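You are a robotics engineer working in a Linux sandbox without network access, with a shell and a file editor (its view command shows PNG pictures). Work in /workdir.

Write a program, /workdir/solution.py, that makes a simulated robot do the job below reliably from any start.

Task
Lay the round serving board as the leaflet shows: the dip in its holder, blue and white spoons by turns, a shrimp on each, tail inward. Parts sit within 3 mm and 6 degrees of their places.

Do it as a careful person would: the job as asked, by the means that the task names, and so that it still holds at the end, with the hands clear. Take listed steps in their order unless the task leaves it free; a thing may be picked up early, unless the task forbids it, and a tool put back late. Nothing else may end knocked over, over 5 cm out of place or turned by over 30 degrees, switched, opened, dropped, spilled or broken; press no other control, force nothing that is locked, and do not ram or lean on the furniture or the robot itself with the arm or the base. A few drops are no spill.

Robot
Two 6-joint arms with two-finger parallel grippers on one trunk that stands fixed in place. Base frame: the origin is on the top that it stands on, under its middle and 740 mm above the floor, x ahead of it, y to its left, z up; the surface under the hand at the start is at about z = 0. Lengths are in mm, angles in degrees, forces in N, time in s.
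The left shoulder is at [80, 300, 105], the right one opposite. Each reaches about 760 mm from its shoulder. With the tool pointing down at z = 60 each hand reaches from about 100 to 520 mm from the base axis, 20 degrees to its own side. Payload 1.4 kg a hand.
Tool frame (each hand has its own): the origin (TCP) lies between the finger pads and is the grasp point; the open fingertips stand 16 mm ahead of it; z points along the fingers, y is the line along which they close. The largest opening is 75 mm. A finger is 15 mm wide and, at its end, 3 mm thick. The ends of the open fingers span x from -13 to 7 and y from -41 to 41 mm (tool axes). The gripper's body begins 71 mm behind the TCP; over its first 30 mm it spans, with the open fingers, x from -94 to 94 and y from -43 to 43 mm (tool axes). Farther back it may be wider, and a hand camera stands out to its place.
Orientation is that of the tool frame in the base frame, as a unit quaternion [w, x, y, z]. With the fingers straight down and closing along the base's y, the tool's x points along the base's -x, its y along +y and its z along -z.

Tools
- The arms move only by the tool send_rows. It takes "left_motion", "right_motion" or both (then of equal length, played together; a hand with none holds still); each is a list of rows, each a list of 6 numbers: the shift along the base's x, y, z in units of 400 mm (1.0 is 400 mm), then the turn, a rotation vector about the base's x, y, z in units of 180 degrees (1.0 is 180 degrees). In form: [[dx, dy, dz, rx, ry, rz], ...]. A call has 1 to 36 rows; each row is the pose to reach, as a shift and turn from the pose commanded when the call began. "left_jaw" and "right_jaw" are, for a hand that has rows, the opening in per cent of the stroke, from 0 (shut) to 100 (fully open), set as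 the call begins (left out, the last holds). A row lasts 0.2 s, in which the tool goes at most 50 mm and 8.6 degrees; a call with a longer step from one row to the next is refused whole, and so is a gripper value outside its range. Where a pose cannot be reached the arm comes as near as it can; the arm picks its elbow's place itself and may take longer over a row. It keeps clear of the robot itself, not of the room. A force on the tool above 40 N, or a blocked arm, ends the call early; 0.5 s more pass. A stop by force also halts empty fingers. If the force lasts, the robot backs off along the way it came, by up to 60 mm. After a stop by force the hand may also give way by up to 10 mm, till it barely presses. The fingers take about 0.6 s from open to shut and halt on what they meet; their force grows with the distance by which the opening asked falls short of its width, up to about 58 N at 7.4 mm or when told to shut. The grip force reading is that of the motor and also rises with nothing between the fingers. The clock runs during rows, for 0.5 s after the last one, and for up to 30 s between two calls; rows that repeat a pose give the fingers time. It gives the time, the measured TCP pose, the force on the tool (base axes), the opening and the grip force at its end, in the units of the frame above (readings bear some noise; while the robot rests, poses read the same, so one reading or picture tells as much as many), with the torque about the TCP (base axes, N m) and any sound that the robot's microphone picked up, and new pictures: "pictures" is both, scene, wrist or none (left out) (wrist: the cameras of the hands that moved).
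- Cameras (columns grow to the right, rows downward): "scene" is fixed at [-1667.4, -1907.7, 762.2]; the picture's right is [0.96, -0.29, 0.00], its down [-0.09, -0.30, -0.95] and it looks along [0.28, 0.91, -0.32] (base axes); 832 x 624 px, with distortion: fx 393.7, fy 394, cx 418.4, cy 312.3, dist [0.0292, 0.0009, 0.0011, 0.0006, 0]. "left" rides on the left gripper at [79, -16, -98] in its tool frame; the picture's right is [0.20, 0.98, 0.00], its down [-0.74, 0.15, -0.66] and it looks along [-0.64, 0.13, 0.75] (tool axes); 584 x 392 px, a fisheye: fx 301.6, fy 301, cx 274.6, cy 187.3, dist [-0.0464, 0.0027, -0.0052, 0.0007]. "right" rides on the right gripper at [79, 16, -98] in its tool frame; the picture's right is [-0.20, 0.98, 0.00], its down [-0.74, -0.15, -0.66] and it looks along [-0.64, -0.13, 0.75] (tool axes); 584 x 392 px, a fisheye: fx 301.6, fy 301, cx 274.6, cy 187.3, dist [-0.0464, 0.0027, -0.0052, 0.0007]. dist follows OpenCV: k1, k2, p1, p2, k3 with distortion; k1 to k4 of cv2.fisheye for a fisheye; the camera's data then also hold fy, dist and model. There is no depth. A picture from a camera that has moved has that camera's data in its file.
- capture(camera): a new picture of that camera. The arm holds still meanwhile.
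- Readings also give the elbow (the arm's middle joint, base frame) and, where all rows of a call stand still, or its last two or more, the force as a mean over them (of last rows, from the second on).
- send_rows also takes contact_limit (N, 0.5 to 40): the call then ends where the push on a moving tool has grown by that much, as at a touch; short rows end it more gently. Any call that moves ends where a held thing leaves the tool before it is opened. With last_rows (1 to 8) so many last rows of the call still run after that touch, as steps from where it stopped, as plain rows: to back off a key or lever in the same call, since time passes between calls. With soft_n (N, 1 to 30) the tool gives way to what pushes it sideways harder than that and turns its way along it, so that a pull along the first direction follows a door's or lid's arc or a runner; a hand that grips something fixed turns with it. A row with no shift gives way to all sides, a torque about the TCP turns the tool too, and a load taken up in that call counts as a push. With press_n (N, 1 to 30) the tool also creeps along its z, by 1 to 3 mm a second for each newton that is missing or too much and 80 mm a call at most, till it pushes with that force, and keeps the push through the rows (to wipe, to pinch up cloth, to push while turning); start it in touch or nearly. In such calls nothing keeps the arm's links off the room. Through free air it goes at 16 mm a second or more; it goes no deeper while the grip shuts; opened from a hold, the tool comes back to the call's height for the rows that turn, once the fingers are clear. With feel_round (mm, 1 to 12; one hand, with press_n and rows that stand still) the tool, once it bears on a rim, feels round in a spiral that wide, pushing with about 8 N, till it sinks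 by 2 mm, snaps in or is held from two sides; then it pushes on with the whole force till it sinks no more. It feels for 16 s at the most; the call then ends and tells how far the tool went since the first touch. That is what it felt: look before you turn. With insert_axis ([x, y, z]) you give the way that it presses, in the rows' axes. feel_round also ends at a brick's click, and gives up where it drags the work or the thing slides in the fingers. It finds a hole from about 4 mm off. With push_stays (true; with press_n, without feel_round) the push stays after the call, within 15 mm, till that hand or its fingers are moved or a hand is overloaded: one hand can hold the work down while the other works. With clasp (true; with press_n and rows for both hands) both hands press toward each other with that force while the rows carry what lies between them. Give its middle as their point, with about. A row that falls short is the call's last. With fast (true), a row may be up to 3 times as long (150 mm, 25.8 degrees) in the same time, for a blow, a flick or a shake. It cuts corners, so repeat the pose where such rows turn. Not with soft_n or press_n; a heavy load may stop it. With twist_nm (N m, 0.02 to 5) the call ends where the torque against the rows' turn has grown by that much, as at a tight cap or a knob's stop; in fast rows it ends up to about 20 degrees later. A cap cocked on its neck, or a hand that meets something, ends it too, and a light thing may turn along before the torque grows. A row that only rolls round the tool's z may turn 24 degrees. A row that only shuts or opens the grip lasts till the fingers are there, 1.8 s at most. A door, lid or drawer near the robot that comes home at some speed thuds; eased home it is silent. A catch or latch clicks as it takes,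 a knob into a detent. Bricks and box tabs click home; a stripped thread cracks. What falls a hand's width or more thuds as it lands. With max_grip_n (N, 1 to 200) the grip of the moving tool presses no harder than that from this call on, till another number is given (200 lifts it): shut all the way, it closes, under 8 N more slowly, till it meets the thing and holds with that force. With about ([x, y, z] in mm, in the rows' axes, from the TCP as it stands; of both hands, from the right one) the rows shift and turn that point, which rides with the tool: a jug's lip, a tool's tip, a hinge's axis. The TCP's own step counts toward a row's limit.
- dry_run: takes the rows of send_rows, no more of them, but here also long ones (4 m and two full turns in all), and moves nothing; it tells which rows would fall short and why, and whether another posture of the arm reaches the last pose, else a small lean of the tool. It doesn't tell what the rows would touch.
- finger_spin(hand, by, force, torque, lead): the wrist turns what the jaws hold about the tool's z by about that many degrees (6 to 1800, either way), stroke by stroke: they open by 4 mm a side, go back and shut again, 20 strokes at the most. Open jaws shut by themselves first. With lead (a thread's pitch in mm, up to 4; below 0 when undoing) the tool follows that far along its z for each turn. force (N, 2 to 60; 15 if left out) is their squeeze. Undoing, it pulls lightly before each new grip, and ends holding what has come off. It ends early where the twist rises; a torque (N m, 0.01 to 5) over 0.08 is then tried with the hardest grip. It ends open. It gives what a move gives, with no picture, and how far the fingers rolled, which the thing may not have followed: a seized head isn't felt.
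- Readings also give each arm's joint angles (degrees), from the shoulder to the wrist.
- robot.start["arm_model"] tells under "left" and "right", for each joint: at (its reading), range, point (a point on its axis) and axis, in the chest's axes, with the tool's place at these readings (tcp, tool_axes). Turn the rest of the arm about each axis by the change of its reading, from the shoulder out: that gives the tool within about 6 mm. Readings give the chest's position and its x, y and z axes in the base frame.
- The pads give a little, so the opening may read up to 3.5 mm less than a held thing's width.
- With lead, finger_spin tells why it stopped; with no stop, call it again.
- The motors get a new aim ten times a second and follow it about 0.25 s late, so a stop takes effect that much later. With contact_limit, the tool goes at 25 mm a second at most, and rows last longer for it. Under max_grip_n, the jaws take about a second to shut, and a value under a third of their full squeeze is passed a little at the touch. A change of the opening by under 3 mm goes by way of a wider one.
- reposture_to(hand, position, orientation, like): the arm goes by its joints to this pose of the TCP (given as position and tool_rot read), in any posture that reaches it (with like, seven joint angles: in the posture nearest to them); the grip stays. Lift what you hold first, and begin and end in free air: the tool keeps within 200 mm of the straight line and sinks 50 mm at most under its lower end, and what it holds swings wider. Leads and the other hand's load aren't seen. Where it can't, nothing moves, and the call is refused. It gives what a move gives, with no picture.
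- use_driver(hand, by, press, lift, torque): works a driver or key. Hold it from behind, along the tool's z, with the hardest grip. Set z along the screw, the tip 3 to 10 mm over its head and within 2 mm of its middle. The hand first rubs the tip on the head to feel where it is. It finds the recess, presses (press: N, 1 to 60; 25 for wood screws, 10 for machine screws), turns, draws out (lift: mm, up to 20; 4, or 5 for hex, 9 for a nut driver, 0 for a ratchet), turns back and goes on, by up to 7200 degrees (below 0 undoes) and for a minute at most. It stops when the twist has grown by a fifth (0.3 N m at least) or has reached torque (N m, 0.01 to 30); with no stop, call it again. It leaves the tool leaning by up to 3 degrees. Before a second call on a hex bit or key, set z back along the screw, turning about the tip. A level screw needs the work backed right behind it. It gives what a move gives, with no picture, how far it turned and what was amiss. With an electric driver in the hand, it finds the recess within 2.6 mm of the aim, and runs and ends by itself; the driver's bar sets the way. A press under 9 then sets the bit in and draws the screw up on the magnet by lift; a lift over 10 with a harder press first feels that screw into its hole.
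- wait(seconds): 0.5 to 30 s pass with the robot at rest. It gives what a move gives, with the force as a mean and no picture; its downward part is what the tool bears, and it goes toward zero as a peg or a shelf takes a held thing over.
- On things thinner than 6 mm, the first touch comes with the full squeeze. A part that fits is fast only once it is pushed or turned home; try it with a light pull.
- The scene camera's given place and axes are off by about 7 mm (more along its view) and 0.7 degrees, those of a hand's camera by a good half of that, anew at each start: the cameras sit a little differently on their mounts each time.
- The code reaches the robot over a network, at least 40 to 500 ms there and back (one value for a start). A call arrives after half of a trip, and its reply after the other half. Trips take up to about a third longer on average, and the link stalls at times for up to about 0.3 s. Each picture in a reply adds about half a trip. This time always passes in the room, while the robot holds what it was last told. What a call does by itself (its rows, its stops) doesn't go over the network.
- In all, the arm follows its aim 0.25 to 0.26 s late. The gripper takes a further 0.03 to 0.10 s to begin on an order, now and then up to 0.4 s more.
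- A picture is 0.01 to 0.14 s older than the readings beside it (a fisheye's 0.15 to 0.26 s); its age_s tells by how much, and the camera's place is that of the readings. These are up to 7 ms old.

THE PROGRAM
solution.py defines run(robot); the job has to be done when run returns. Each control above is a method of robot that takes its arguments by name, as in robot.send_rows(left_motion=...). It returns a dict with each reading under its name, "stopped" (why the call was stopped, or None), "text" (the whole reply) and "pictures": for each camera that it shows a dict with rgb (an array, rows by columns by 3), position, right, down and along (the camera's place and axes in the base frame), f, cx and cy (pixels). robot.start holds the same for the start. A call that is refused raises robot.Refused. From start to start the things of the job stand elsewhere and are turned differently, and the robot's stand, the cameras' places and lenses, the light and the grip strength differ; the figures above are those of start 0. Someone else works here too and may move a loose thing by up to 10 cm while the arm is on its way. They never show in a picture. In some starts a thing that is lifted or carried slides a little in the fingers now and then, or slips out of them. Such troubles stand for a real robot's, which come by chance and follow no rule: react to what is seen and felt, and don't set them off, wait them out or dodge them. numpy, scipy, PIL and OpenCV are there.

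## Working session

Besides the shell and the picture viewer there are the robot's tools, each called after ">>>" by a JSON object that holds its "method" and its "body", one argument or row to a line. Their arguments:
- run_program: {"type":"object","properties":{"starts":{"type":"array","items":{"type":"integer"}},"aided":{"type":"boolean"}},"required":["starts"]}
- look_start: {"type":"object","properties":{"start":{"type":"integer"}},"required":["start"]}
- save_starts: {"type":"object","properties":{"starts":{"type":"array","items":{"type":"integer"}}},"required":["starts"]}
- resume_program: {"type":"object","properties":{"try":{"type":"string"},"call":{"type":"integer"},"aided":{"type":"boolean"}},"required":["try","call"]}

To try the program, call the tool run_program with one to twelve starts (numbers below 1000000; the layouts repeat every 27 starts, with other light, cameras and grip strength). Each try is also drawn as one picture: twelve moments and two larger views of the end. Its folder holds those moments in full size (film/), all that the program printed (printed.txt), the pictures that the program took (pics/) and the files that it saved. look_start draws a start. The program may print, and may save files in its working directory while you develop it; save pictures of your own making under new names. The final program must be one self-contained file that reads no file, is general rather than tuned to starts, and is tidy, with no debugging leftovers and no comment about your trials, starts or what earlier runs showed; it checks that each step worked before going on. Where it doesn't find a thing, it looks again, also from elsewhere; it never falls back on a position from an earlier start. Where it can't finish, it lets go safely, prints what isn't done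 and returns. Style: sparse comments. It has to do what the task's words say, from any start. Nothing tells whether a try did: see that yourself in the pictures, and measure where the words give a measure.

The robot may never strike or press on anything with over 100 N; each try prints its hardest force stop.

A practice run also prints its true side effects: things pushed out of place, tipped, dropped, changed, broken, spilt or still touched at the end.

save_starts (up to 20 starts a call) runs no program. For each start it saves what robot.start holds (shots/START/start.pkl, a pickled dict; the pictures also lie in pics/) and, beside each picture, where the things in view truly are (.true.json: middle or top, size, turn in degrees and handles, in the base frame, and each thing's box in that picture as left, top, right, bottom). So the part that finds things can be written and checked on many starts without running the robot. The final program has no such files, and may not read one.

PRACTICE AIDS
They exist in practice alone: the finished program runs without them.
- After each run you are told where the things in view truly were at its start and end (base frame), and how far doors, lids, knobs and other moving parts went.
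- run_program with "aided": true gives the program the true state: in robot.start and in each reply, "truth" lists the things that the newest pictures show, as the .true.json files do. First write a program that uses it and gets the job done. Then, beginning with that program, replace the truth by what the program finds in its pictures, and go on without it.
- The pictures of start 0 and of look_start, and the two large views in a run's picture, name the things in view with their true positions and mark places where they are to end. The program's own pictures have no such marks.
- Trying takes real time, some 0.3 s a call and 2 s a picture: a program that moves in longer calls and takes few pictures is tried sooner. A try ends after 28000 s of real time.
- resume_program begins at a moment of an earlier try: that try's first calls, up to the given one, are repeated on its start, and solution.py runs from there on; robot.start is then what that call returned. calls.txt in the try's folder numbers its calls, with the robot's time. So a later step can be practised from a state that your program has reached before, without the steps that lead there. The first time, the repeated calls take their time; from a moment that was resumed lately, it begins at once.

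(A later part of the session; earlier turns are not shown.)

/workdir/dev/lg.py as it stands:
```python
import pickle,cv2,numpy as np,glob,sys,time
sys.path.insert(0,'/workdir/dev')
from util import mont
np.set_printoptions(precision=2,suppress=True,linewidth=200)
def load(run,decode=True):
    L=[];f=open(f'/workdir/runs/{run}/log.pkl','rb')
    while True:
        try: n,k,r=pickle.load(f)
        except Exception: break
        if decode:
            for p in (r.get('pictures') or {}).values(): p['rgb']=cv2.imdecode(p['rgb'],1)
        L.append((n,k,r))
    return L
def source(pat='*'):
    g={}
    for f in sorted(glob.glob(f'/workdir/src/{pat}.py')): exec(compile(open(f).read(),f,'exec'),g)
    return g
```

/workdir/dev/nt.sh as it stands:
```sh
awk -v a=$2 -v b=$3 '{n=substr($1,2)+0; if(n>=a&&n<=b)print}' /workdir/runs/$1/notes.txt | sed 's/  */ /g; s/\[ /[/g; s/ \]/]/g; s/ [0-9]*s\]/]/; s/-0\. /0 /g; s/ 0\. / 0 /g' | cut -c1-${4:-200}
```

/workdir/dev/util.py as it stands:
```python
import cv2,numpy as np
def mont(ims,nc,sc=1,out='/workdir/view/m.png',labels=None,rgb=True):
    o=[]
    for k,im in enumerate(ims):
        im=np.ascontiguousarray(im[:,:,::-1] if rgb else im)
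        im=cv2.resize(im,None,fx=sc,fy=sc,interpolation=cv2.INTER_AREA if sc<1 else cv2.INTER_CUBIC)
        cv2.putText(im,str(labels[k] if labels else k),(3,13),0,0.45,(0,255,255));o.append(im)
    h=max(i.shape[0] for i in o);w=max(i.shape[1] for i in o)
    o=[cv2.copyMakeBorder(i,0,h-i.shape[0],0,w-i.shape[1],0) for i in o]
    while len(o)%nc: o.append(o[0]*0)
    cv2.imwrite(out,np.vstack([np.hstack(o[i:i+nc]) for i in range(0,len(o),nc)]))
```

```bash
cd /workdir && sh dev/nt.sh 031_start113 326 380 220 | head -30; sh dev/nt.sh 031_start113 0 60 200 | grep -i "white\|board" | head; cat dev/w1.py | head -30
```

```text
[328] set 0.92 [0.4 0.4 -0.2 0.2 0.1 0.1] | err [1.4 0.8 -0.3] yaw 0.1 true tilt 0 z [17.0, 51.0]
[328] plan white spoon [484.8 731. 0.] seat 2 34.65
[328] prod -17.53 left [456.1 702.3 17.3] [492.9 739.1 17.3] 135.0 -37.03
[330] locate 1 0.96 [0.1 -1.1 -0.4 0 0. -0.] est-true [-15.3 -3.7 -0.4] yaw -0.1 tilt 0.0/0 z [0.0, 34.0]
[341] inspect board 0.98 [0.1 0.4 0 0. 0 0.1]
[345] inspect white spoon 4 0.7 0.69 free -0.23 0.18 fault 0.18 [0.1 0.5 0.] | err [1.5 0.4 0.] yaw 0.0 true tilt 0 z [17.0, 51.0]
[345] inspect blue spoon 5 0.95 0.95 free -0.07 1.16 fault 0.48 [-1.2 0.3 -0.5] | err [0.6 1.3 0.] yaw -0.5 true tilt 0 z [17.0, 51.0]
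[345] inspect white spoon 0 0.95 0.95 free 0.11 1.08 fault 0.61 [-1.6 -0.1 -0.1] | err [-0.5 1.2 0.] yaw -0.1 true tilt 0 z [17.0, 51.0]
[345] inspect holder 0 0.87 0.87 free -0.12 0.22 fault 0.22 [-0.8 -0.2 -0.] | err [0.5 0.3 0.] yaw 0.0 true tilt 0 z [17.0, 45.0]
[345] inspect blue spoon 3 0.93 0.94 free 0.87 2.56 fault 0.36 [-0.8 -0.4 -0.1] | err [0.7 -1.4 0.] yaw -0.1 true tilt 0 z [17.0, 51.0]
[345] inspect blue spoon 1 0.91 0.92 free 0.38 1.85 fault 0.35 [0.7 1. -0.8] | err [-1.7 -0.8 0.] yaw 0.2 true tilt 0 z [17.0, 51.0]
[345] inspect dip 0 0.99 0.99 free -0.18 0.45 fault 0.18 [-0.7 -0.1 0.] | err [0.5 -0.5 -0.5] yaw 0.0 true tilt 0 z [28.0, 69.0]
[349] plan white spoon [522.4 752.5 0.] seat 2 34.81
[349] prod inf left [496.4 752.5 19.] [528.4 752.5 19.] 180.0 -68.42
[349] TROUBLE Trouble('no hand can take the white spoon')
[353] plan white spoon [521.7 752.4 0.] seat 2 34.81
[353] prod inf left [495.7 752.4 19.] [527.7 752.4 19.] 180.0 -68.44
[353] TROUBLE Trouble('no hand can take the white spoon')
[357] plan white spoon [521.1 752.1 0.] seat 2 34.81
[357] prod inf left [495.1 752.1 19.] [527.1 752.1 19.] 180.0 -68.48
[357] TROUBLE Trouble('no hand can take the white spoon')
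[361] plan white spoon [522. 752.2 0.] seat 2 34.81
[361] prod inf left [496. 752.2 19.] [528. 752.2 19.] 180.0 -68.36
[361] TROUBLE Trouble('no hand can take the white spoon')
[365] plan white spoon [521.5 751.9 0.] seat 2 34.81
[365] prod inf left [495.5 751.9 19.] [527.5 751.9 19.] 180.0 -68.41
[365] TROUBLE Trouble('no hand can take the white spoon')
[369] plan white spoon [521.6 752.1 0.] seat 2 34.81
[369] prod inf left [495.6 752.1 19.] [527.6 752.1 19.] 180.0 -68.39
[369] TROUBLE Trouble('no hand can take the white spoon')
from lg import *
L=load(sys.argv[1],False);x,y=float(sys.argv[2]),float(sys.argv[3]);last=None
for i,(n,k,r) in enumerate(L):
    if not int(sys.argv[5])<=i<=int(sys.argv[6]): continue
    for t in r.get('truth') or []:
        if sys.argv[4] in t['name'] and np.hypot(t['centre'][0]-x,t['centre'][1]-y)<30:
            s=(t['centre'],t['yaw'],t.get('tilt'))
            if s!=last: print(i,t['name'],*s)
            last=s
```

```bash
cd /workdir && cat src/70_scene.py
```

```text
# Getting to know the table

SWEEP = np.array([
    (0, -25, 22, 83, 0, 0), (-35, -25, 30, 80, 0, 15), (-70, -22, 22, 83, 10, 0),
    (-100, -25, 30, 83, 0, 0), (-60, 8, -12, 83, -10, -20), (-22, 10, -15, 80, 12, 15),
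    (22, 10, -15, 80, -12, -15), (60, 8, -12, 83, 10, 20), (100, -25, 30, 83, 0, 0),
    (70, -22, 22, 83, -10, 0), (35, -25, 30, 80, 0, -15)])
FOUND = .62
# What lies farther to the side of the board belongs to other jobs.
WORKPLACE = 660.0


class Scene:
    def __init__(self, robot):
        self.arms = [Arm(robot, side) for side in ("left", "right")]
        self.board, self.parts, self.leaflets = None, [], []
        self.bare, self.clutter = np.ones(TABLE.shape[:2]), np.zeros((1, 3))

    def of(self, kind):
        return [part for part in self.parts if part.kind == kind]

    def things(self):
        return [thing for thing in [self.board, *self.parts, *self.leaflets] if thing is not None]

    def space(self, *without):
        things = [thing for thing in self.things() if thing not in without]
        return Space(things, self.clutter, {arm: parked(arm) for arm in self.arms})

    def travel(self, arm, goal, without=(), load=None, opening=None):
        space = self.space(*without)
        for other in self.arms:
            if other is not arm and abs(other.aim - parked(other)).max() > 3:
                drive({other: paced(space.route(other, parked(other)))})
        drive({arm: paced(space.route(arm, goal, load), 1 if load is None else .8)}, opening)

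    def look(self, arm):
        reply = drive({arm: [arm.aim]}, pictures="wrist")
        view = View(arm, reply["pictures"][arm.side])
        view.mask(self.blocking(arm))
        return view

    def blocking(self, arm):
        other = self.arms[arm is self.arms[0]]
        return [(POLE[:, :3], POLE[:, 3]), *other.balls(other.q, other.opening)]

    def nearest(self, place):
        return min(self.arms, key=lambda arm: norm(arm.foot[:3, 3] - place))

    def look_at(self, arm, place, distance, count):
        views = []
        for posture in vantages(self.space(), arm, place, distance, count):
            with contextlib.suppress(Trouble):
                self.travel(arm, posture, opening=STROKE)
                views.append(self.look(arm))
        return views

    def sweep(self):
        """Looks round with both arms; learns each camera's grey and its place on the hand."""
        views, blocking = [], []
        for posture in SWEEP:
            paths = {arm: [*paced(np.linspace(arm.aim, posture, 40)), posture, posture] for arm in self.arms}
            with contextlib.suppress(Trouble):
                reply = drive(paths, STROKE, pictures="wrist")
                views += [View(arm, reply["pictures"][arm.side]) for arm in self.arms]
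                blocking += [self.blocking(arm) for arm in self.arms]
        drive({arm: paced(np.linspace(arm.aim, parked(arm), 40)) for arm in self.arms})
        for arm in self.arms:
            learn_camera([view for view in views if view.arm is arm])
        for view, balls in zip(views, blocking):
            view.update()
            view.mask(balls)
        return views

    def spot_board(self, views):
        for place in patches(views, TABLE, "board")[:6]:
            for view in sorted(views, key=lambda view: -view.clearness(place, BOARD_RADIUS))[:3]:
                pose = board_in(view, shift(*place) @ turn(2, np.arange(0, 60, 6)))
                if pose is not None:
                    return shift(*pose[:2, 3]) @ turn(2, yaw_of(pose))
        return None

    def follow_board(self, views):
        """Finds the board, with what is on it, where it has been moved to."""
        board = self.board

        def fit(pose, view):
            board.move(pose)
            return agreement(view.sights([board, *board.riders], 2), board, *board.riders)

        for _ in self.roam(views, board.middle, .5):
            for place in patches(views, TABLE, "board")[:2]:
                disc = Thing("disc", shift(*place), board.shape)
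                try_out(views, disc, lying(disc), (30, 16, 8, 4))
                view = max(views, key=lambda view: view.clearness(disc.middle, BOARD_RADIUS))
                board.move(max(disc.pose @ turn(2, np.arange(0, 360, 2)), key=lambda pose: fit(pose, view)))
                if try_out(views, board, lying(board)) > FOUND:
                    return
        raise Astray("the board is not to be seen")

    def chart(self, views):
        """Maps the bare table, the leaflets, and all that is neither bare nor known."""
        self.bare = top_view(views, TABLE, "table", 0)[1]
        self.leaflets = [leaflet for leaflet in find_leaflets(self.bare, views) if not any(
            (abs(apply(inv(leaflet.pose), [part.middle])[0, :2] - (95, 0)) < (95, 190)).all() for part in self.parts)]
        strange = TABLE[::3, ::3][cv2.erode(cv2.blur(self.bare, (5, 5)), np.ones((7, 7)))[::3, ::3] < .2]
        strange = strange[(strange[:, 0] > 170) | (abs(strange[:, 1]) > 450) & (strange[:, 0] > 60)]
        for thing in self.things():
            # The tray lies round the shrimps and is low.
            margin = {"shrimp": 190, "leaflet": 70}.get(thing.kind, 50)
            strange = strange[cKDTree(apply(thing.pose, skin(thing.kind))[:, :2]).query(strange[:, :2])[0] > margin]
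        self.clutter = np.vstack([strange + (0, 0, height) for height in (15, 40, 65, 90, 110)])

    def take_bearings(self):
        """Finds the board and calibrates the arms on it. Returns the views and how well they agree."""
        for arm in self.arms:
            arm.cal = CAL_MEAN.copy()
        views = self.sweep()
        self.chart(views)
        for _ in self.roam(views, np.array([300.0, 0, 0]), 2):
            pose = self.spot_board(views)
            if pose is not None:
                break
        else:
            raise Trouble("the board is not to be seen")
        self.board = Thing("board", pose)
        for arm in self.arms:
            views += self.look_at(arm, self.board.middle, np.clip(apart(arm.foot, pose) - 440, 260, 320), 8)
        return views, calibrate(views, self.board, self.arms)

    def survey(self):
        views, score = self.take_bearings()
        note('bearings', score)
        if score < .75:
            self.travel(self.arms[1], parked(self.arms[1]))
            views, score = self.take_bearings()
        for _ in range(2):
            for kind in PARTS:
                self.find(views, kind)
            adjust(views, {t: lying(t) for t in [self.board, *self.parts]}, arms=self.arms)
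        self.chart(views)
        for kind in PARTS:
            if len(self.of(kind)) < PARTS[kind]:
                self.search(kind, np.mean([t.middle for t in self.of(kind) or [self.board]], 0), views)
        adjust(views, {t: lying(t) for t in [self.board, *self.parts]}, (3, 2), self.arms)
        self.chart(views)
        note('survey', self, views)

    def find(self, views, kind):
        """Adds the parts of this kind that the views show. Returns places worth a closer look."""
        doubtful = []
        if len(self.of(kind)) == PARTS[kind] or not views:
            return doubtful
        on_board = norm(TABLE - self.board.pose[:3, 3], axis=2, keepdims=True) < BOARD_RADIUS
        places = patches(views, TABLE + on_board * (0, 0, BOARD_TOP), kind)
        for place in places[abs(places[:, 1] - self.board.middle[1]) < WORKPLACE][:25]:
            if any(norm(part.pose[:2, 3] - place[:2]) < 18 for part in self.of(kind)):
                continue
            thing, score = recognise(views, kind, place)
            if score < .35 or any(apart(part.pose, thing.pose) < 22 for part in self.of(kind)):
                continue
            if score < FOUND + .2 * all(view.clearness(place, 30) < .35 for view in views):
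                doubtful.append((-score, *thing.middle))
                continue
            self.parts.append(thing)
            if len(self.of(kind)) == PARTS[kind]:
                break
        return [np.array(entry[1:]) for entry in sorted(doubtful)]

    def roam(self, views, around, enough, hints=()):
        """Adds views of the hinted places, then of all that are not yet seen well, nearest first."""
        grid = corners(np.arange(20, 600, 140), np.arange(-840, 841, 140), [15])
        grid = sorted(grid, key=lambda place: norm(place - around))
        visited = []
        while True:
            yield
            unseen = (p for p in grid if max((view.clearness(p, 70) for view in views), default=0) < enough)
            place = next((p for p in itertools.chain(hints, unseen) if all(norm(p - v) > 30 for v in visited)), None)
            if place is None or len(visited) > 30:
                return
            visited.append(place)
            arm = self.nearest(place)
            if norm(arm.foot[:2, 3] - place[:2]) < 680:
                views += self.look_at(arm, place, 220, 2)

    def search(self, kind, around, views):
        hints = [] if views else [around]
        for _ in self.roam(views, around, .3, hints):
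            hints[:] = self.find(views, kind)[:2] or hints
            if len(self.of(kind)) == PARTS[kind]:
                return


def learn_camera(views):
    arm = views[0].arm
    pixels = np.vstack([view.rgb[10:150:6, 120:430:6].reshape(-1, 3) for view in views])
    grey = np.percentile(pixels, 30, axis=0)
    for bounds in [((-.9, -.2, -.25), (.4, .16, .2), (.1, .1, .1))] * 2 + [COLOURS["table"]]:
        grey = np.median(pixels[likeness(tones(pixels / grey), np.array(bounds)) > .5], 0)
    arm.grey = grey.astype(np.float32)
    mean = copy.copy(views[0])
    mean.rgb = np.mean([view.rgb for view in views], 0)
    mean.free = mean.free * (np.arange(len(mean.free)) < 270)[:, None]
    fingers = Thing("hand", mean.tool, finger_shape(STROKE))
    adjust([mean], {fingers: np.array([8, 8, 8, .3, .3, .3])}, (24, 12, 6, 3, 2, 2), slack=RIGID)
    arm.mount = inv(fingers.pose) @ mean.pose


def calibrate(views, board, arms):
    """Calibrates the arms on the board: roughly by its pose in each view, then by its edges."""
    poses = [(view, board_in(view, [board.pose])) for view in views if view.shows(board)]
    poses = [(view, inv(view.pose) @ pose) for view, pose in poses if pose is not None]

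    def unpack(x):
        return dict(zip(arms, CAL_MEAN + x[3:].reshape(2, -1) * CAL_SPREAD)), nudge(board.pose, [*x[:2], 0, 0, 0, x[2]])

    def misses(x):
        cal, pose = unpack(x)
        return np.concatenate([x[3:]] + [
            between(pose, v.arm.tool(v.q, cal[v.arm]) @ v.arm.camera_mount(cal[v.arm]) @ seen) / (2, 2, 2, 1, 1, 1)
            for v, seen in poses])

    cal, board.pose = unpack(least_squares(misses, np.zeros(3 + 2 * len(CAL_MEAN)), loss="soft_l1", max_nfev=15).x)
    for arm in arms:
        arm.cal = cal[arm]
    for view in views:
        view.update()
    sights = adjust(views, {board: lying(board)}, (8, 4, 2), arms)
    return min(agreement([sight for sight in sights if sight.view.arm is arm], board) for arm in arms)
```

```bash
cd /workdir && ls runs/031_start113 runs/031_start113/film; grep -h "survey" -A22 runs/031_start113/notes.txt | cut -c1-170 | head -30; cat dev/p3.py; ls -d runs/*_start5 runs/*_start32
```

```text
runs/031_start113:
cal.pkl
calls.txt
film
film.png
log.pkl
notes.txt
pics
printed.txt
solution.py

runs/031_start113/film:
00_0s.png
01_25s.png
02_53s.png
03_93s.png
04_172s.png
05_260s.png
06_327s.png
07_404s.png
08_503s.png
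09_658s.png
10_817s.png
11_992s.png
[64 251s] survey 46 views [(array([496., 260.]), 1.12)]
[64 251s] left [ 0.5 -0.  -0.1  4.1  0.4  0.7  0.1 -0.1 -0.1  0.  -0.1  0.1  5.2  1.2 -5.2 -0.1 -0.2 -0.6 -0.5  0.6 -0.5  0. ]
[64 251s] right [ 0.   0.4 -0.1 -0.2  2.3 -0.4  0.1  0.1 -0.  -0.2  0.   0.1 -5.2 -1.2 -3.1 -0.1 -0.8 -0.3 -0.4  1.  -0.1 -0. ]
[64 251s]    board [295.9 229.4   0. ] 36.91 est-true [-5.5  9.6 -1. ] yaw 0.9 tilt 0.1/0 z [0.0, 23.0]
[64 251s]    holder [442.3 453.8  -0.1] -0.0 est-true [-12.6   6.8   0.2] yaw 0.0 tilt 0.1/0 z [0.0, 28.0]
[64 251s]    blue spoon [ 82.1 448.7  -0.1] -150.23 est-true [ 9.7 -7.7 -0.1] yaw 0.8 tilt 0.0/0 z [0.0, 34.0]
[64 251s]    blue spoon [261.3 524.2   0. ] -97.54 est-true [ -2.8 -13.5  -0. ] yaw 0.5 tilt 0.1/0 z [0.0, 34.0]
[64 251s]    blue spoon [335.1 482.5   0.1] 88.46 est-true [ 4.9 13.4  0.1] yaw 1.5 tilt 0.0/0 z [0.0, 34.0]
[64 251s]    white spoon [106.7 650.5   0. ] 32.43 est-true [-10.5  10.6   0. ] yaw 0.4 tilt 0.0/0 z [0.0, 34.0]
[64 251s]    white spoon [268.7 614.7   0. ] -5.79 est-true [-14.    3.7  -0. ] yaw 0.2 tilt 0.1/0 z [0.0, 34.0]
[64 251s]    shrimp [ 206.6 -286.    13.5] -78.33 est-true [-4.1 -3.4  0.5] yaw 0.7 tilt 0.1/0 z [0.0, 29.0]
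[64 251s]    shrimp [  15.2 -147.    13.4] 6.91 est-true [-6.2  1.1  0.4] yaw 0.9 tilt 0.0/0 z [0.0, 29.0]
[64 251s]    shrimp [138.  -68.9  13.3] 15.95 est-true [-6.2  4.2  0.2] yaw 0.9 tilt 0.1/0 z [0.0, 29.0]
[64 251s]    shrimp [380.7 -38.1  16.9] -74.81 est-true [-6.6 -5.3 -0.1] yaw 0.2 tilt 0.2/0 z [4.0, 33.0]
[64 251s]    shrimp [304.3 -96.1  16.7] 92.89 est-true [ 3.7  5.9 -0.3] yaw 0.9 tilt 0.0/0 z [4.0, 33.0]
[64 251s]    shrimp [ 395.4 -145.6   16.9] 87.53 est-true [ 3.6  5.4 -0.2] yaw 0.5 tilt 0.1/0 z [4.0, 33.0]
[64 251s]    dip [553.4 -24.3   0. ] 0.0 est-true [-6.6  6.7  0.2] yaw 0.0 tilt 0.0/0 z [0.0, 41.0]
[64 251s]    white spoon [484.8 731.    0. ] -37.03 est-true [-16.1  -2.9   0. ] yaw -0.0 tilt 0.0/0 z [0.0, 34.0]
[64 251s] plan holder [442.3 453.8  -0.1] seat 0 4.84
[64 251s]  fetch left [-0.  0.  8.] [ 30.7  32.3  -3.1  57.1  -8.3 -89.5]
[66 260s]  locate 1 0.82 [ -0.3   0.   -0.6   0.1   0.2 120. ] est-true [12.4  7.8 -0.4] yaw 0.0 tilt 0.1/0 z [0.0, 28.0]
[68 263s]  locate 2 0.86 [-0.2 -0.4 -0.  -0.   0.  -0. ] est-true [12.2  8.1 -0.4] yaw 0.0 tilt 0.1/0 z [0.0, 28.0]
[68 263s]   miss 25 [ 0.9 -1.5  0.5  0.  -0.3 -0.4]


class Job(Job):
    def survey(s):
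        super().survey(); s.faked = set(); used = []
        for kind in ('shrimp', 'white spoon'):
            part = min(s.of(kind), key=lambda p: s.takes(p).min())
            opts = []
            for a, sg in itertools.product(range(30, 360, 60), (90, -90)):
                if a in used: continue
                R = s.board.pose @ turn(2, a); r = 135 + WIDTH[kind] / 2 + 16
                pose = R @ shift(r, 0, REST_HEIGHT.get(kind, 0)) @ turn(2, sg)
                if s.space(s.board, part).tree.query(apply(pose, skin(kind)))[0].min() < 40: continue
                c = s.takes(part) + s.efforts(kind, pose, WIDTH[kind] + 16)
                ai, g = np.unravel_index(c.argmin(), c.shape)
                T = R @ shift(r + WIDTH[kind] / 2 + 12, 0, 7 + FINGERTIP) @ turn(2, np.array([90, -90])) @ DOWN
                e = effort(s.space(part), s.arms[ai], T, 2, 6)
                opts.append((c.min() + e.min(), a, pose, s.arms[ai], grasps(kind)[0][g], T[e.argmin()], R[:3, 0]))
            if not opts: continue
            c, a, pose, arm, grip, T, out = min(opts, key=lambda o: o[0])
            if c == np.inf: continue
            used += [a]
            try:
                s.fetch(part, arm, grip, gape(kind)); tool = pose @ inv(s.held); s.carry(tool); arm.glide(tool); part.pose = pose; s.release()
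                s.travel(arm, arm.solve(raised(arm, T)), opening=2); arm.glide(T, shift(*-25 * out) @ T, T); lift(arm)
                s.forget(part); note('PROBE placed', kind, pose[:3, 3])
            except s.mishaps as t: note('PROBE', repr(t)); s.back_off()
            s.load = None

    def fault(s, part):
        key = part.kind, part.seat
        if not s.vacant('shrimp') and key not in s.faked and (part.kind == 'shrimp' or 'spoon' in part.kind and part.seat == 1):
            s.faked.add(key); return 2
        return super().fault(part)
runs/011_start32
runs/020_start5
```

```bash
cd /workdir && cat src/20_kinematics.py src/30_arm.py
```

```text
# Kinematics, in the frame of an arm's foot at shoulder height

UPPER, FORE, FORE_RISE, WRIST, CRANK, HAND = 264.0, 245.0, 60.0, 74.0, 44.0, 166.3
JOINT_MIN = np.array([-148, -88, -62, -88, -88, -118.0])
JOINT_MAX = np.array([148, 118, 85, 88, 88, 118.0])
DOWN = turn(1, 180)
STROKE = 75.0


def links(q):
    """Poses of upper arm, forearm, wrist and tool."""
    q = np.moveaxis(np.asarray(q, float), -1, 0)
    upper = turn(2, q[0]) @ shift(20) @ turn(1, q[1])
    fore = upper @ shift(z=UPPER) @ turn(1, q[2])
    wrist = fore @ shift(FORE, 0, FORE_RISE) @ turn(1, q[3])
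    roll = wrist @ shift(WRIST) @ turn(2, q[4]) @ turn(0, q[5])
    return upper, fore, wrist, roll @ (shift(HAND, 0, -CRANK) @ turn(1, 90))


def wrist_centre(tool):
    return tool[..., :3, 3] - CRANK * tool[..., :3, 0] - HAND * tool[..., :3, 2]


def joints_for(tool):
    """Joint angles for tool poses, NaN beyond reach."""
    w = wrist_centre(tool)
    swing = bearing(w[..., 1], w[..., 0])
    m = turn(2, -swing) @ tool @ turn(1, -90)
    pitch = np.arctan2(-m[..., 2, 0], m[..., 0, 0])
    r = np.hypot(w[..., 0], w[..., 1]) - 20 - WRIST * np.cos(pitch)
    z = w[..., 2] + WRIST * np.sin(pitch)
    fore, span = np.hypot(FORE, FORE_RISE), np.hypot(r, z)
    with np.errstate(invalid="ignore"):
        lean = np.arccos((UPPER**2 + span**2 - fore**2) / (2 * UPPER * span))
        bend = np.arccos((span**2 - UPPER**2 - fore**2) / (2 * UPPER * fore))
    shoulder = bearing(r, z) - np.degrees(lean)
    elbow = np.degrees(bend) - bearing(FORE, FORE_RISE)
    side = np.degrees(np.arcsin(np.clip(m[..., 1, 0], -1, 1)))
    roll = bearing(-m[..., 1, 2], m[..., 1, 1])
    return np.stack([swing, shoulder, elbow, np.degrees(pitch) - shoulder - elbow, side, roll], -1)


def joint_room(q):
    """Degrees left to the nearest joint stop or to a stretched elbow."""
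    return np.nan_to_num(np.minimum(q - JOINT_MIN, JOINT_MAX - q).min(-1), nan=-90)


def to_polar(tool):
    """Wrist bearing and radius, tool height, tool yaw against the arm, tool pitch and roll."""
    w = wrist_centre(tool)
    swing = bearing(w[1], w[0])
    yaw, pitch, roll = Rotation.from_matrix((tool @ DOWN)[:3, :3]).as_euler("ZYX", degrees=True)
    return np.array([swing, np.hypot(w[0], w[1]), tool[2, 3], wrap(yaw - swing), pitch, roll])


def from_polar(polar):
    swing, radius, height, yaw, pitch, roll = np.moveaxis(polar, -1, 0)
    tool = turn(2, swing + yaw) @ turn(1, pitch) @ turn(0, roll) @ DOWN
    w = wrist_centre(tool)
    a = np.radians(swing)
    return shift(radius * np.cos(a) - w[..., 0], radius * np.sin(a) - w[..., 1], height) @ tool


def beads(a, b, count):
    """Balls (x, y, z, radius) strung from a to b."""
    return np.linspace(a, b, count)


UPPER_BALLS = beads((0, 0, 0, 38), (0, 0, UPPER, 36), 12)
FORE_BALLS = np.vstack([[(25, 0, 30, 42)], beads((60, 0, 60, 36), (FORE, 0, 60, 34), 7)])
WRIST_BALLS = np.array([(37, 0, 0, 33), (40, 0, 40, 26), (74, 0, 45, 31), (74, 0, 72, 33)])


def hand_balls(opening, sign):
    finger = np.vstack([
        beads((-5, 1.3, 10.5, 2.5), (4, 1.3, 10.5, 2.5), 3),
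        beads((-12, 2, 3, 3), (4, 2, 3, 3), 4),
        beads((-22, 3.5, -9, 4), (3, 3.5, -9, 4), 4),
        beads((-32, 6, -23, 6), (1, 6, -23, 6), 4),
        beads((-48, 10, -40, 9), (-1, 10, -40, 9), 4),
        beads((-87, 14, -63, 12), (-3, 14, -63, 12), 6)]) + (0, opening / 2, 0, 0)
    side = np.vstack([finger, beads((-80, 30, -82, 15), (-8, 30, -82, 15), 4)])
    return np.vstack([side, side * (1, -1, 1, 1),
                      beads((-44, 0, -105, 32), (-44, 0, -HAND, 32), 3),
                      beads((0, 0, -125, 9), (60, -12 * sign, -116, 9), 4),
                      [(87, -17 * sign, -108, 21)]])


# One arm: its readings, its calibration and its moves

# Calibration: joint zeros (6), camera mount (6), foot shift (3), foot tilt (2) and the lens
# (focal length, its excess in y, centre (2), distortion).
CAL_MEAN = np.array([.2, .5, -.1, 0, 0, 0, 0, 0, 0, -.1, -.1, .1, 0, 0, -2.4, .1, -.85, -.45, -.3, .85, -.4, 0])
CAL_SPREAD = np.array([.5, .4, .45, 2.4, 2, 2.4, .3, .3, .3, .2, .2, .2, 9, 3, 2.6, .25, .4, .5, .2, .6, .6, .002])
TIP = shift(0, .3, 1.3)
BACKLASH = np.array([.15, .02, 0, .03, .07, .06])
FRICTION = np.array([.28, .55, .52, .42, .45, .37])


class Arm:
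    def __init__(self, robot, side):
        self.robot, self.side = robot, side
        self.sign = s = 1 if side == "left" else -1
        self.foot = shift(60, 300 * s, 105)
        axes = [[.2034 * s, -.7385, -.6428], [.9791, .1534 * s, .1334 * s], [0, -.6565, .7543]]
        self.mount = frame(Rotation.from_matrix(axes), (78.5, -16.3 * s, -99.8))
        self.grey = np.full(3, 80, np.float32)
        self.cal = CAL_MEAN.copy()
        self.play, self.trim, self.drag = np.zeros((3, 6))
        self.q, self.snags = None, []
        self.read(robot.start)
        self.aim = self.q.copy()

    def read(self, reply, path=()):
        s, side = self.sign, self.side
        a = reply[side + "_joint angles"]
        direct = np.array([-s * a[0], a[1], a[3] - 90, a[4], s * (a[5] - 90), -s * a[6]])
        probe = links(direct + np.vstack([np.zeros(6), .1 * np.eye(6)]))[3][:, :3, 3]
        slope = (probe[1:] - probe[0]) / .1
        miss = reply[side + "_position"] - self.foot[:3, 3] - probe[0]
        q = direct + np.linalg.solve(slope @ slope.T + 12 * np.eye(6), slope @ miss)
        if self.q is not None:
            link = self.q + self.play
            for row in path:
                passed = np.clip(link, row - BACKLASH, row + BACKLASH)
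                link = np.where(abs(row - q) > 1.2, passed, link)
            self.play = np.clip(link - q, -BACKLASH, BACKLASH)
        self.q = q
        self.opening = reply[side + "_gripper_width"]

    def base(self, cal=None):
        cal = self.cal if cal is None else cal
        return nudge(self.foot, np.r_[cal[12:17], 0])

    def camera_mount(self, cal=None):
        return nudge(np.eye(4), (self.cal if cal is None else cal)[6:12]) @ self.mount

    def bias(self, q, cal=None):
        """True minus read joint angles: zero offsets and droop."""
        bias = np.zeros(np.shape(q)) + (self.cal if cal is None else cal)[:6]
        pitch = np.radians(q[..., 1:4].sum(-1))
        bias[..., 1] += .24 * np.sin(np.radians(q[..., 1]))
        bias[..., 3] += .6 * np.cos(pitch)
        bias[..., 4] -= .36 * np.sin(np.radians(q[..., 4])) * np.sin(pitch)
        return bias

    def tool(self, q=None, cal=None):
        """The true pose of the tool at these (or the present) readings."""
        q = self.q + self.play if q is None else q
        return self.base(cal) @ links(q + self.bias(q, cal))[3] @ TIP

    def solve(self, tool):
        q = joints_for(inv(self.base()) @ tool @ inv(TIP))
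        return q - self.bias(q - self.cal[:6])

    def balls(self, q, opening):
        """Centres and radii of the balls that cover upper arm, forearm, wrist and hand."""
        groups = UPPER_BALLS, FORE_BALLS, WRIST_BALLS, hand_balls(opening, self.sign)
        poses = [self.base() @ link for link in links(q + self.bias(q))]
        poses[3] = poses[3] @ TIP
        return [(apply(pose, group[:, :3]), group[:, 3]) for pose, group in zip(poses, groups)]

    def rows(self, path):
        poses = links(np.vstack([self.aim, path]))[3]
        return [(between(poses[0], pose) / np.repeat([400, 180], 3)).tolist() for pose in poses[1:]]

    def friction(self):
        return FRICTION + np.eye(6)[1] * .6 * np.sin(np.radians(max(self.q[1], -20)))

    def glide(self, *tools):
        """Goes straight from pose to pose, each joint's aim ahead of it by its friction."""
        legs = zip([self.tool(self.q), *tools], tools)
        path = self.solve(np.array([nudge(a, k / 11 * between(a, b)) for a, b in legs for k in range(1, 12)]))
        if joint_room(path).min() < -1.5:
            raise Trouble(f"the {self.side} arm is too short")
        rows = paced(np.vstack([self.q, path]), .35)
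        ahead = rows + self.friction() * np.clip((rows - np.vstack([self.q, rows[:-1]])) / .1, -1, 1)
        self.trim, self.drag = np.zeros((2, 6))
        drive({self: np.clip([*ahead, ahead[-1], rows[-1]], JOINT_MIN, JOINT_MAX)})

    def correct(self, held, miss):
        """Nudges the frame held, chiefly by the wrist. What a joint falls short adds to its next aim."""
        poses = self.tool(self.q + .1 * np.eye(7, 6, -1)) @ held
        slope = np.stack([between(poses[0], pose) for pose in poses[1:]], 1) / .1
        scale, ease = np.array([.3, .3, .5, .9, .9, .5]), np.array([.15, .5, .2, .7, .7, 1.5])
        gain = slope * ease / scale[:, None]
        step = ease * np.linalg.solve(gain.T @ gain + np.eye(6), gain.T @ (miss / scale))
        step /= max(1, abs(step).max() / 2.5)
        wish, sense = self.q + step, step / (abs(step) + .12)
        drive({self: np.clip([wish + self.trim + sense * (self.friction() + self.drag)] * 3, JOINT_MIN, JOINT_MAX)})
        self.trim = np.clip(self.trim + .35 * (wish - self.q), -.8, .8)
        self.drag = np.clip(self.drag + .4 * sense * (wish - self.q), -.8 * self.friction(), .3)

    def anchor(self, reply):
        """After a stop the commanded pose is known only roughly; this sets it to the one read."""
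        self.aim = self.q.copy()
        pose = self.foot @ links(self.aim)[3]
        spin = np.roll(Rotation.from_matrix(pose[:3, :3]).as_quat(), 1)
        with contextlib.suppress(self.robot.Refused):
            self.read(self.robot.reposture_to(hand=self.side, position=pose[:3, 3].tolist(), orientation=spin.tolist(),
                                              like=list(reply[self.side + "_joint angles"])))

    def set_jaws(self, opening, **options):
        drive({self: [self.aim] * 2}, opening, **options)


def paced(path, pace=1.0):
    """Rows along a dense joint path, short enough for the robot, and eased at both ends."""
    tool, step, swing = links(path)[3], 42 * pace, 7.8 * pace
    cosine = (np.einsum("nij,nij->n", tool[1:, :3, :3], tool[:-1, :3, :3]) - 1) / 2
    cost = np.max([norm(np.diff(tool[:, :3, 3], axis=0), axis=1) / step,
                   np.degrees(np.arccos(np.clip(cosine, -1, 1))) / swing,
                   abs(np.diff(path, axis=0)).max(1) / (1.3 * swing)], 0)
    run = np.r_[0, np.cumsum(cost + 1e-9)]
    total = run[-1]
    marks = [total]
    if total > .8:
        marks = np.r_[np.linspace(.4, total - .3, int(np.ceil(total - .7)) + 1), total]
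    return np.stack([np.interp(marks, run, joint) for joint in path.T], 1)


def drive(paths, opening=None, **options):
    """Sends joint paths ({arm: rows}) and returns the last reply. Raises Trouble on a stop."""
    count = max(len(path) for path in paths.values())
    pictures = options.pop("pictures", "none")
    for begin in range(0, count, 36):
        index = np.arange(begin, min(begin + 36, count))
        parts = {arm: np.asarray(path)[np.minimum(index, len(path) - 1)]
                 for arm, path in paths.items()}
        for arm, part in parts.items():
            options[arm.side + "_motion"] = arm.rows(part)
            if opening is not None and begin == 0:
                options[arm.side + "_jaw"] = float(np.clip(100 * opening / STROKE, 0, 100))
            else:
                options.pop(arm.side + "_jaw", None)
        reply = arm.robot.send_rows(pictures=pictures if begin + 36 >= count else "none", **options)
        amiss = reply["stopped"]
        for arm, part in parts.items():
            arm.read(reply, () if reply["stopped"] else part)
            arm.aim = part[-1].copy()
            if reply["stopped"] or "out of reach" in reply["text"] and abs(arm.aim - arm.q).max() > 1.2:
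                arm.anchor(reply)
                amiss = amiss or f"the {arm.side} arm fell short"
        if amiss:
            raise Trouble(amiss)
    return reply
```

```bash
cd /workdir && for r in 020_start5 011_start32; do echo $r; grep -h "\]    \(white\|board\)" runs/$r/notes.txt | cut -c1-80; grep -h -A1 "plan white" runs/$r/notes.txt | cut -c1-140; done; cat dev/fake.py | head -120; cat dev/lg.py
```

```text
020_start5
[60 184s]    board [295.9 229.2   0. ] 36.93 est-true [-5.6  9.4 -1. ] yaw 0.9 t
[60 184s]    white spoon [268.5 614.6   0. ] -5.78 est-true [-14.2   3.6   0. ] 
[60 184s]    white spoon [106.5 650.4  -0. ] 32.42 est-true [-10.7  10.7  -0. ] 
[60 184s]    white spoon [485.2 731.    0. ] -37.33 est-true [-15.8  -2.8   0. ]
[301 589s] plan white spoon [268.5 614.6   0. ] seat 0 [1.9 inf]
[301 589s]  fetch left [-0.  0. -0.] [50.9 29.8 -0.8 57.  -0.1 56.5]
--
[329 627s] plan white spoon [106.5 650.4  -0. ] seat 4 [1.9 inf]
[329 627s]  fetch left [-0.  0. -0.] [77.7 26.5  4.  55.3 -0.1 45. ]
--
[546 1175s] plan white spoon [485.2 731.    0. ] seat 2 [inf inf]
[546 1175s]  fetch left [ 42.   0. -40.] [ 50.5  63.  -54.3  46.9 -28.1  38.2]
--
[599 1339s] plan white spoon [277.8 672.    0. ] seat 2 [2.3 inf]
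[599 1339s]  fetch left [180.   0.  16.] [ 71.3  38.6 -10.9  59.8 -16.1 -84.8]
--
[632 1450s] plan white spoon [271.7 594.5   0. ] seat 2 [2.3 inf]
[632 1450s]  fetch left [180.   0.  16.] [ 68.1  25.5  10.   53.4 -15.9 -80. ]
--
[680 1578s] plan white spoon [278.4 674.8   0. ] seat 2 [2.3 inf]
[680 1578s]  fetch left [180.   0.  16.] [ 71.4  39.3 -12.1  60.3 -16.1 -84.7]
011_start32
from lg import *
G=source('[1-8]0*');globals().update(G)
import os,json,v2,traceback
v2.Thing=Thing
class Fake:
    class Refused(Exception): pass
    def __init__(s,start):
        s.start=start;s.q={};s.m={};s.w={'left':75,'right':75};s.t=0;s.n=0
    def send_rows(s,pictures='none',**k):
        r={'text':'','stopped':None,'pictures':s.start['pictures']};s.n+=1
        for side,sg in(('left',1),('right',-1)):
            if side+'_motion' not in k: continue
            P=last=links(s.q[side])[3]
            for x in k[side+'_motion']:
                T=nudge(P,np.array(x)*np.repeat([400,180],3));d=between(last,T);last=T
                assert norm(d[:3])<50 and norm(d[3:])<8.6,d
                m=s.m.get(side,s.q[side]);A=joints_for(T)-m;f=FRICTION+np.eye(6)[1]*.6*np.sin(np.radians(max(m[1],-20)));s.m[side]=m+A-np.clip(A,-f,f)*.9
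            s.t+=.5+.2*len(k[side+'_motion'])
            q=s.q[side]=joints_for(T);assert joint_room(q)>-3,q;q=s.m[side]
            if side+'_jaw' in k: s.w[side]=k[side+'_jaw']*.75 or WIDTH[s.job.kind]+8*s.job.askew
            r[side+'_joint angles']=[-sg*q[0],q[1],0,q[2]+90,q[3],sg*q[4]+90,-sg*q[5]];r[side+'_position']=T[:3,3]+[60,300*sg,105];r[side+'_gripper_width']=s.w[side]
        return r
def layout(s):
    T=json.load(open(glob.glob(f'/workdir/shots/{s}/pics/*left*.true.json')[0]))['things']
    if s<12: T=T+[t for n,k,r in load('011_start%d'%(27+s),False) for t in r['truth']]
    o=v2.truth_things(T);B=[t for t in o if t.kind=='board'][0];o.remove(B)
    lf=[t for t in T if 'leaf' in t['name'] and abs(t['centre'][1]-B.pose[1,3])<150]
    L=Thing('leaflet',shift(*lf[0]['centre'][:2])@turn(2,lf[0]['yaw']+90)@shift(-90) if lf else shift(510,B.pose[1,3]-30*(s==26)))
    bare=np.ones(TABLE.shape[:2]);bare[TABLE[...,0]<40]=0
    d=cKDTree(np.vstack([apply(t.pose,skin(t.kind)) for t in o+[B,L]])[:,:2]).query(TABLE[...,:2],distance_upper_bound=10)[0];bare[d<8]=0
    for t in T:
        if 'tray' in t['name']:
            p=apply(inv(shift(*t['centre'])@turn(2,t['yaw'])),TABLE.reshape(-1,3)).reshape(TABLE.shape);bare[(abs(p[...,:2])<np.array(t['size'][:2])/2).all(-1)]=0
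    return o,B,L,bare
class V:
    def __init__(s,arm): s.tool=arm.tool()
    def sights(s,*a): return []
    free=None
    def hide(s,*a): pass
    def clearness(s,*a): return 1
    def update(s): pass
G['turn_over']=lambda *a:0;G['adjust']=lambda *a,**k:[];G['track']=lambda v,t,h,*a:t.move(h) or [];G['agreement']=lambda *a:1
class J(Job):
    def survey(s): s.parts,s.board,L,s.bare=layout(s.no);s.leaflets=[L]
    def search(s,*a): pass
    def follow_board(s,*a): pass
    def vacant(s,k): return Job.vacant(s,k) if any(p.seat is None for p in s.of(k)) else []
    def look(s,arm): drive({arm:[arm.aim]});return V(arm)
    def fetch(s,part,arm,grip,opening):
        s.kind=part.kind;s.askew=part.kind not in ROUND and abs(wrap(yaw_of(grip),180))>10;Job.fetch(s,part,arm,grip,opening)
if __name__=='__main__':
  for no in [int(x) for x in sys.argv[1:]]:
    r=Fake(pickle.load(open(f'/workdir/shots/{no}/start.pkl','rb')));j=r.job=J(r);j.no=no;out=[]
    for a in j.arms: a.q=a.aim=r.q[a.side]=parked(a)
    def note(w,*a):
        if os.environ.get('V') and w in('  miss',' deliver'): print(w,*a)
        if w=='make room': out.append('ROOM %.0f %s %s %s'%(a[0],a[1].round(),a[2].round(),a[3].round(1)))
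        if w==' draw out': out.append('OUT%s %.0f>%.0f'%(a[0][:2].round(),a[1],a[2]))
        if w=='TROUBLE': out.append('!!'+a[0][-18:])
        if w==' deliver': out.append(j.load.kind[0]+j.arm.side[0].upper()+(str(a[0]) if a[0] is not None else str(a[1][:2].round())))
    G['note']=note;t=time.time()
    try: j.work();j.finish()
    except Trouble: pass
    except Exception: traceback.print_exc(limit=-2)
    print(no,*out,'robot %.0f s, cpu %.0f'%(r.t,time.time()-t),flush=True)
import pickle,cv2,numpy as np,glob,sys,time
sys.path.insert(0,'/workdir/dev')
from util import mont
np.set_printoptions(precision=2,suppress=True,linewidth=200)
def load(run,decode=True):
    L=[];f=open(f'/workdir/runs/{run}/log.pkl','rb')
    while True:
        try: n,k,r=pickle.load(f)
        except Exception: break
        if decode:
            for p in (r.get('pictures') or {}).values(): p['rgb']=cv2.imdecode(p['rgb'],1)
        L.append((n,k,r))
    return L
def source(pat='*'):
    g={}
    for f in sorted(glob.glob(f'/workdir/src/{pat}.py')): exec(compile(open(f).read(),f,'exec'),g)
    return ggrep: runs/011_start32/notes.txt: No such file or directory
grep: runs/011_start32/notes.txt: No such file or directory
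```

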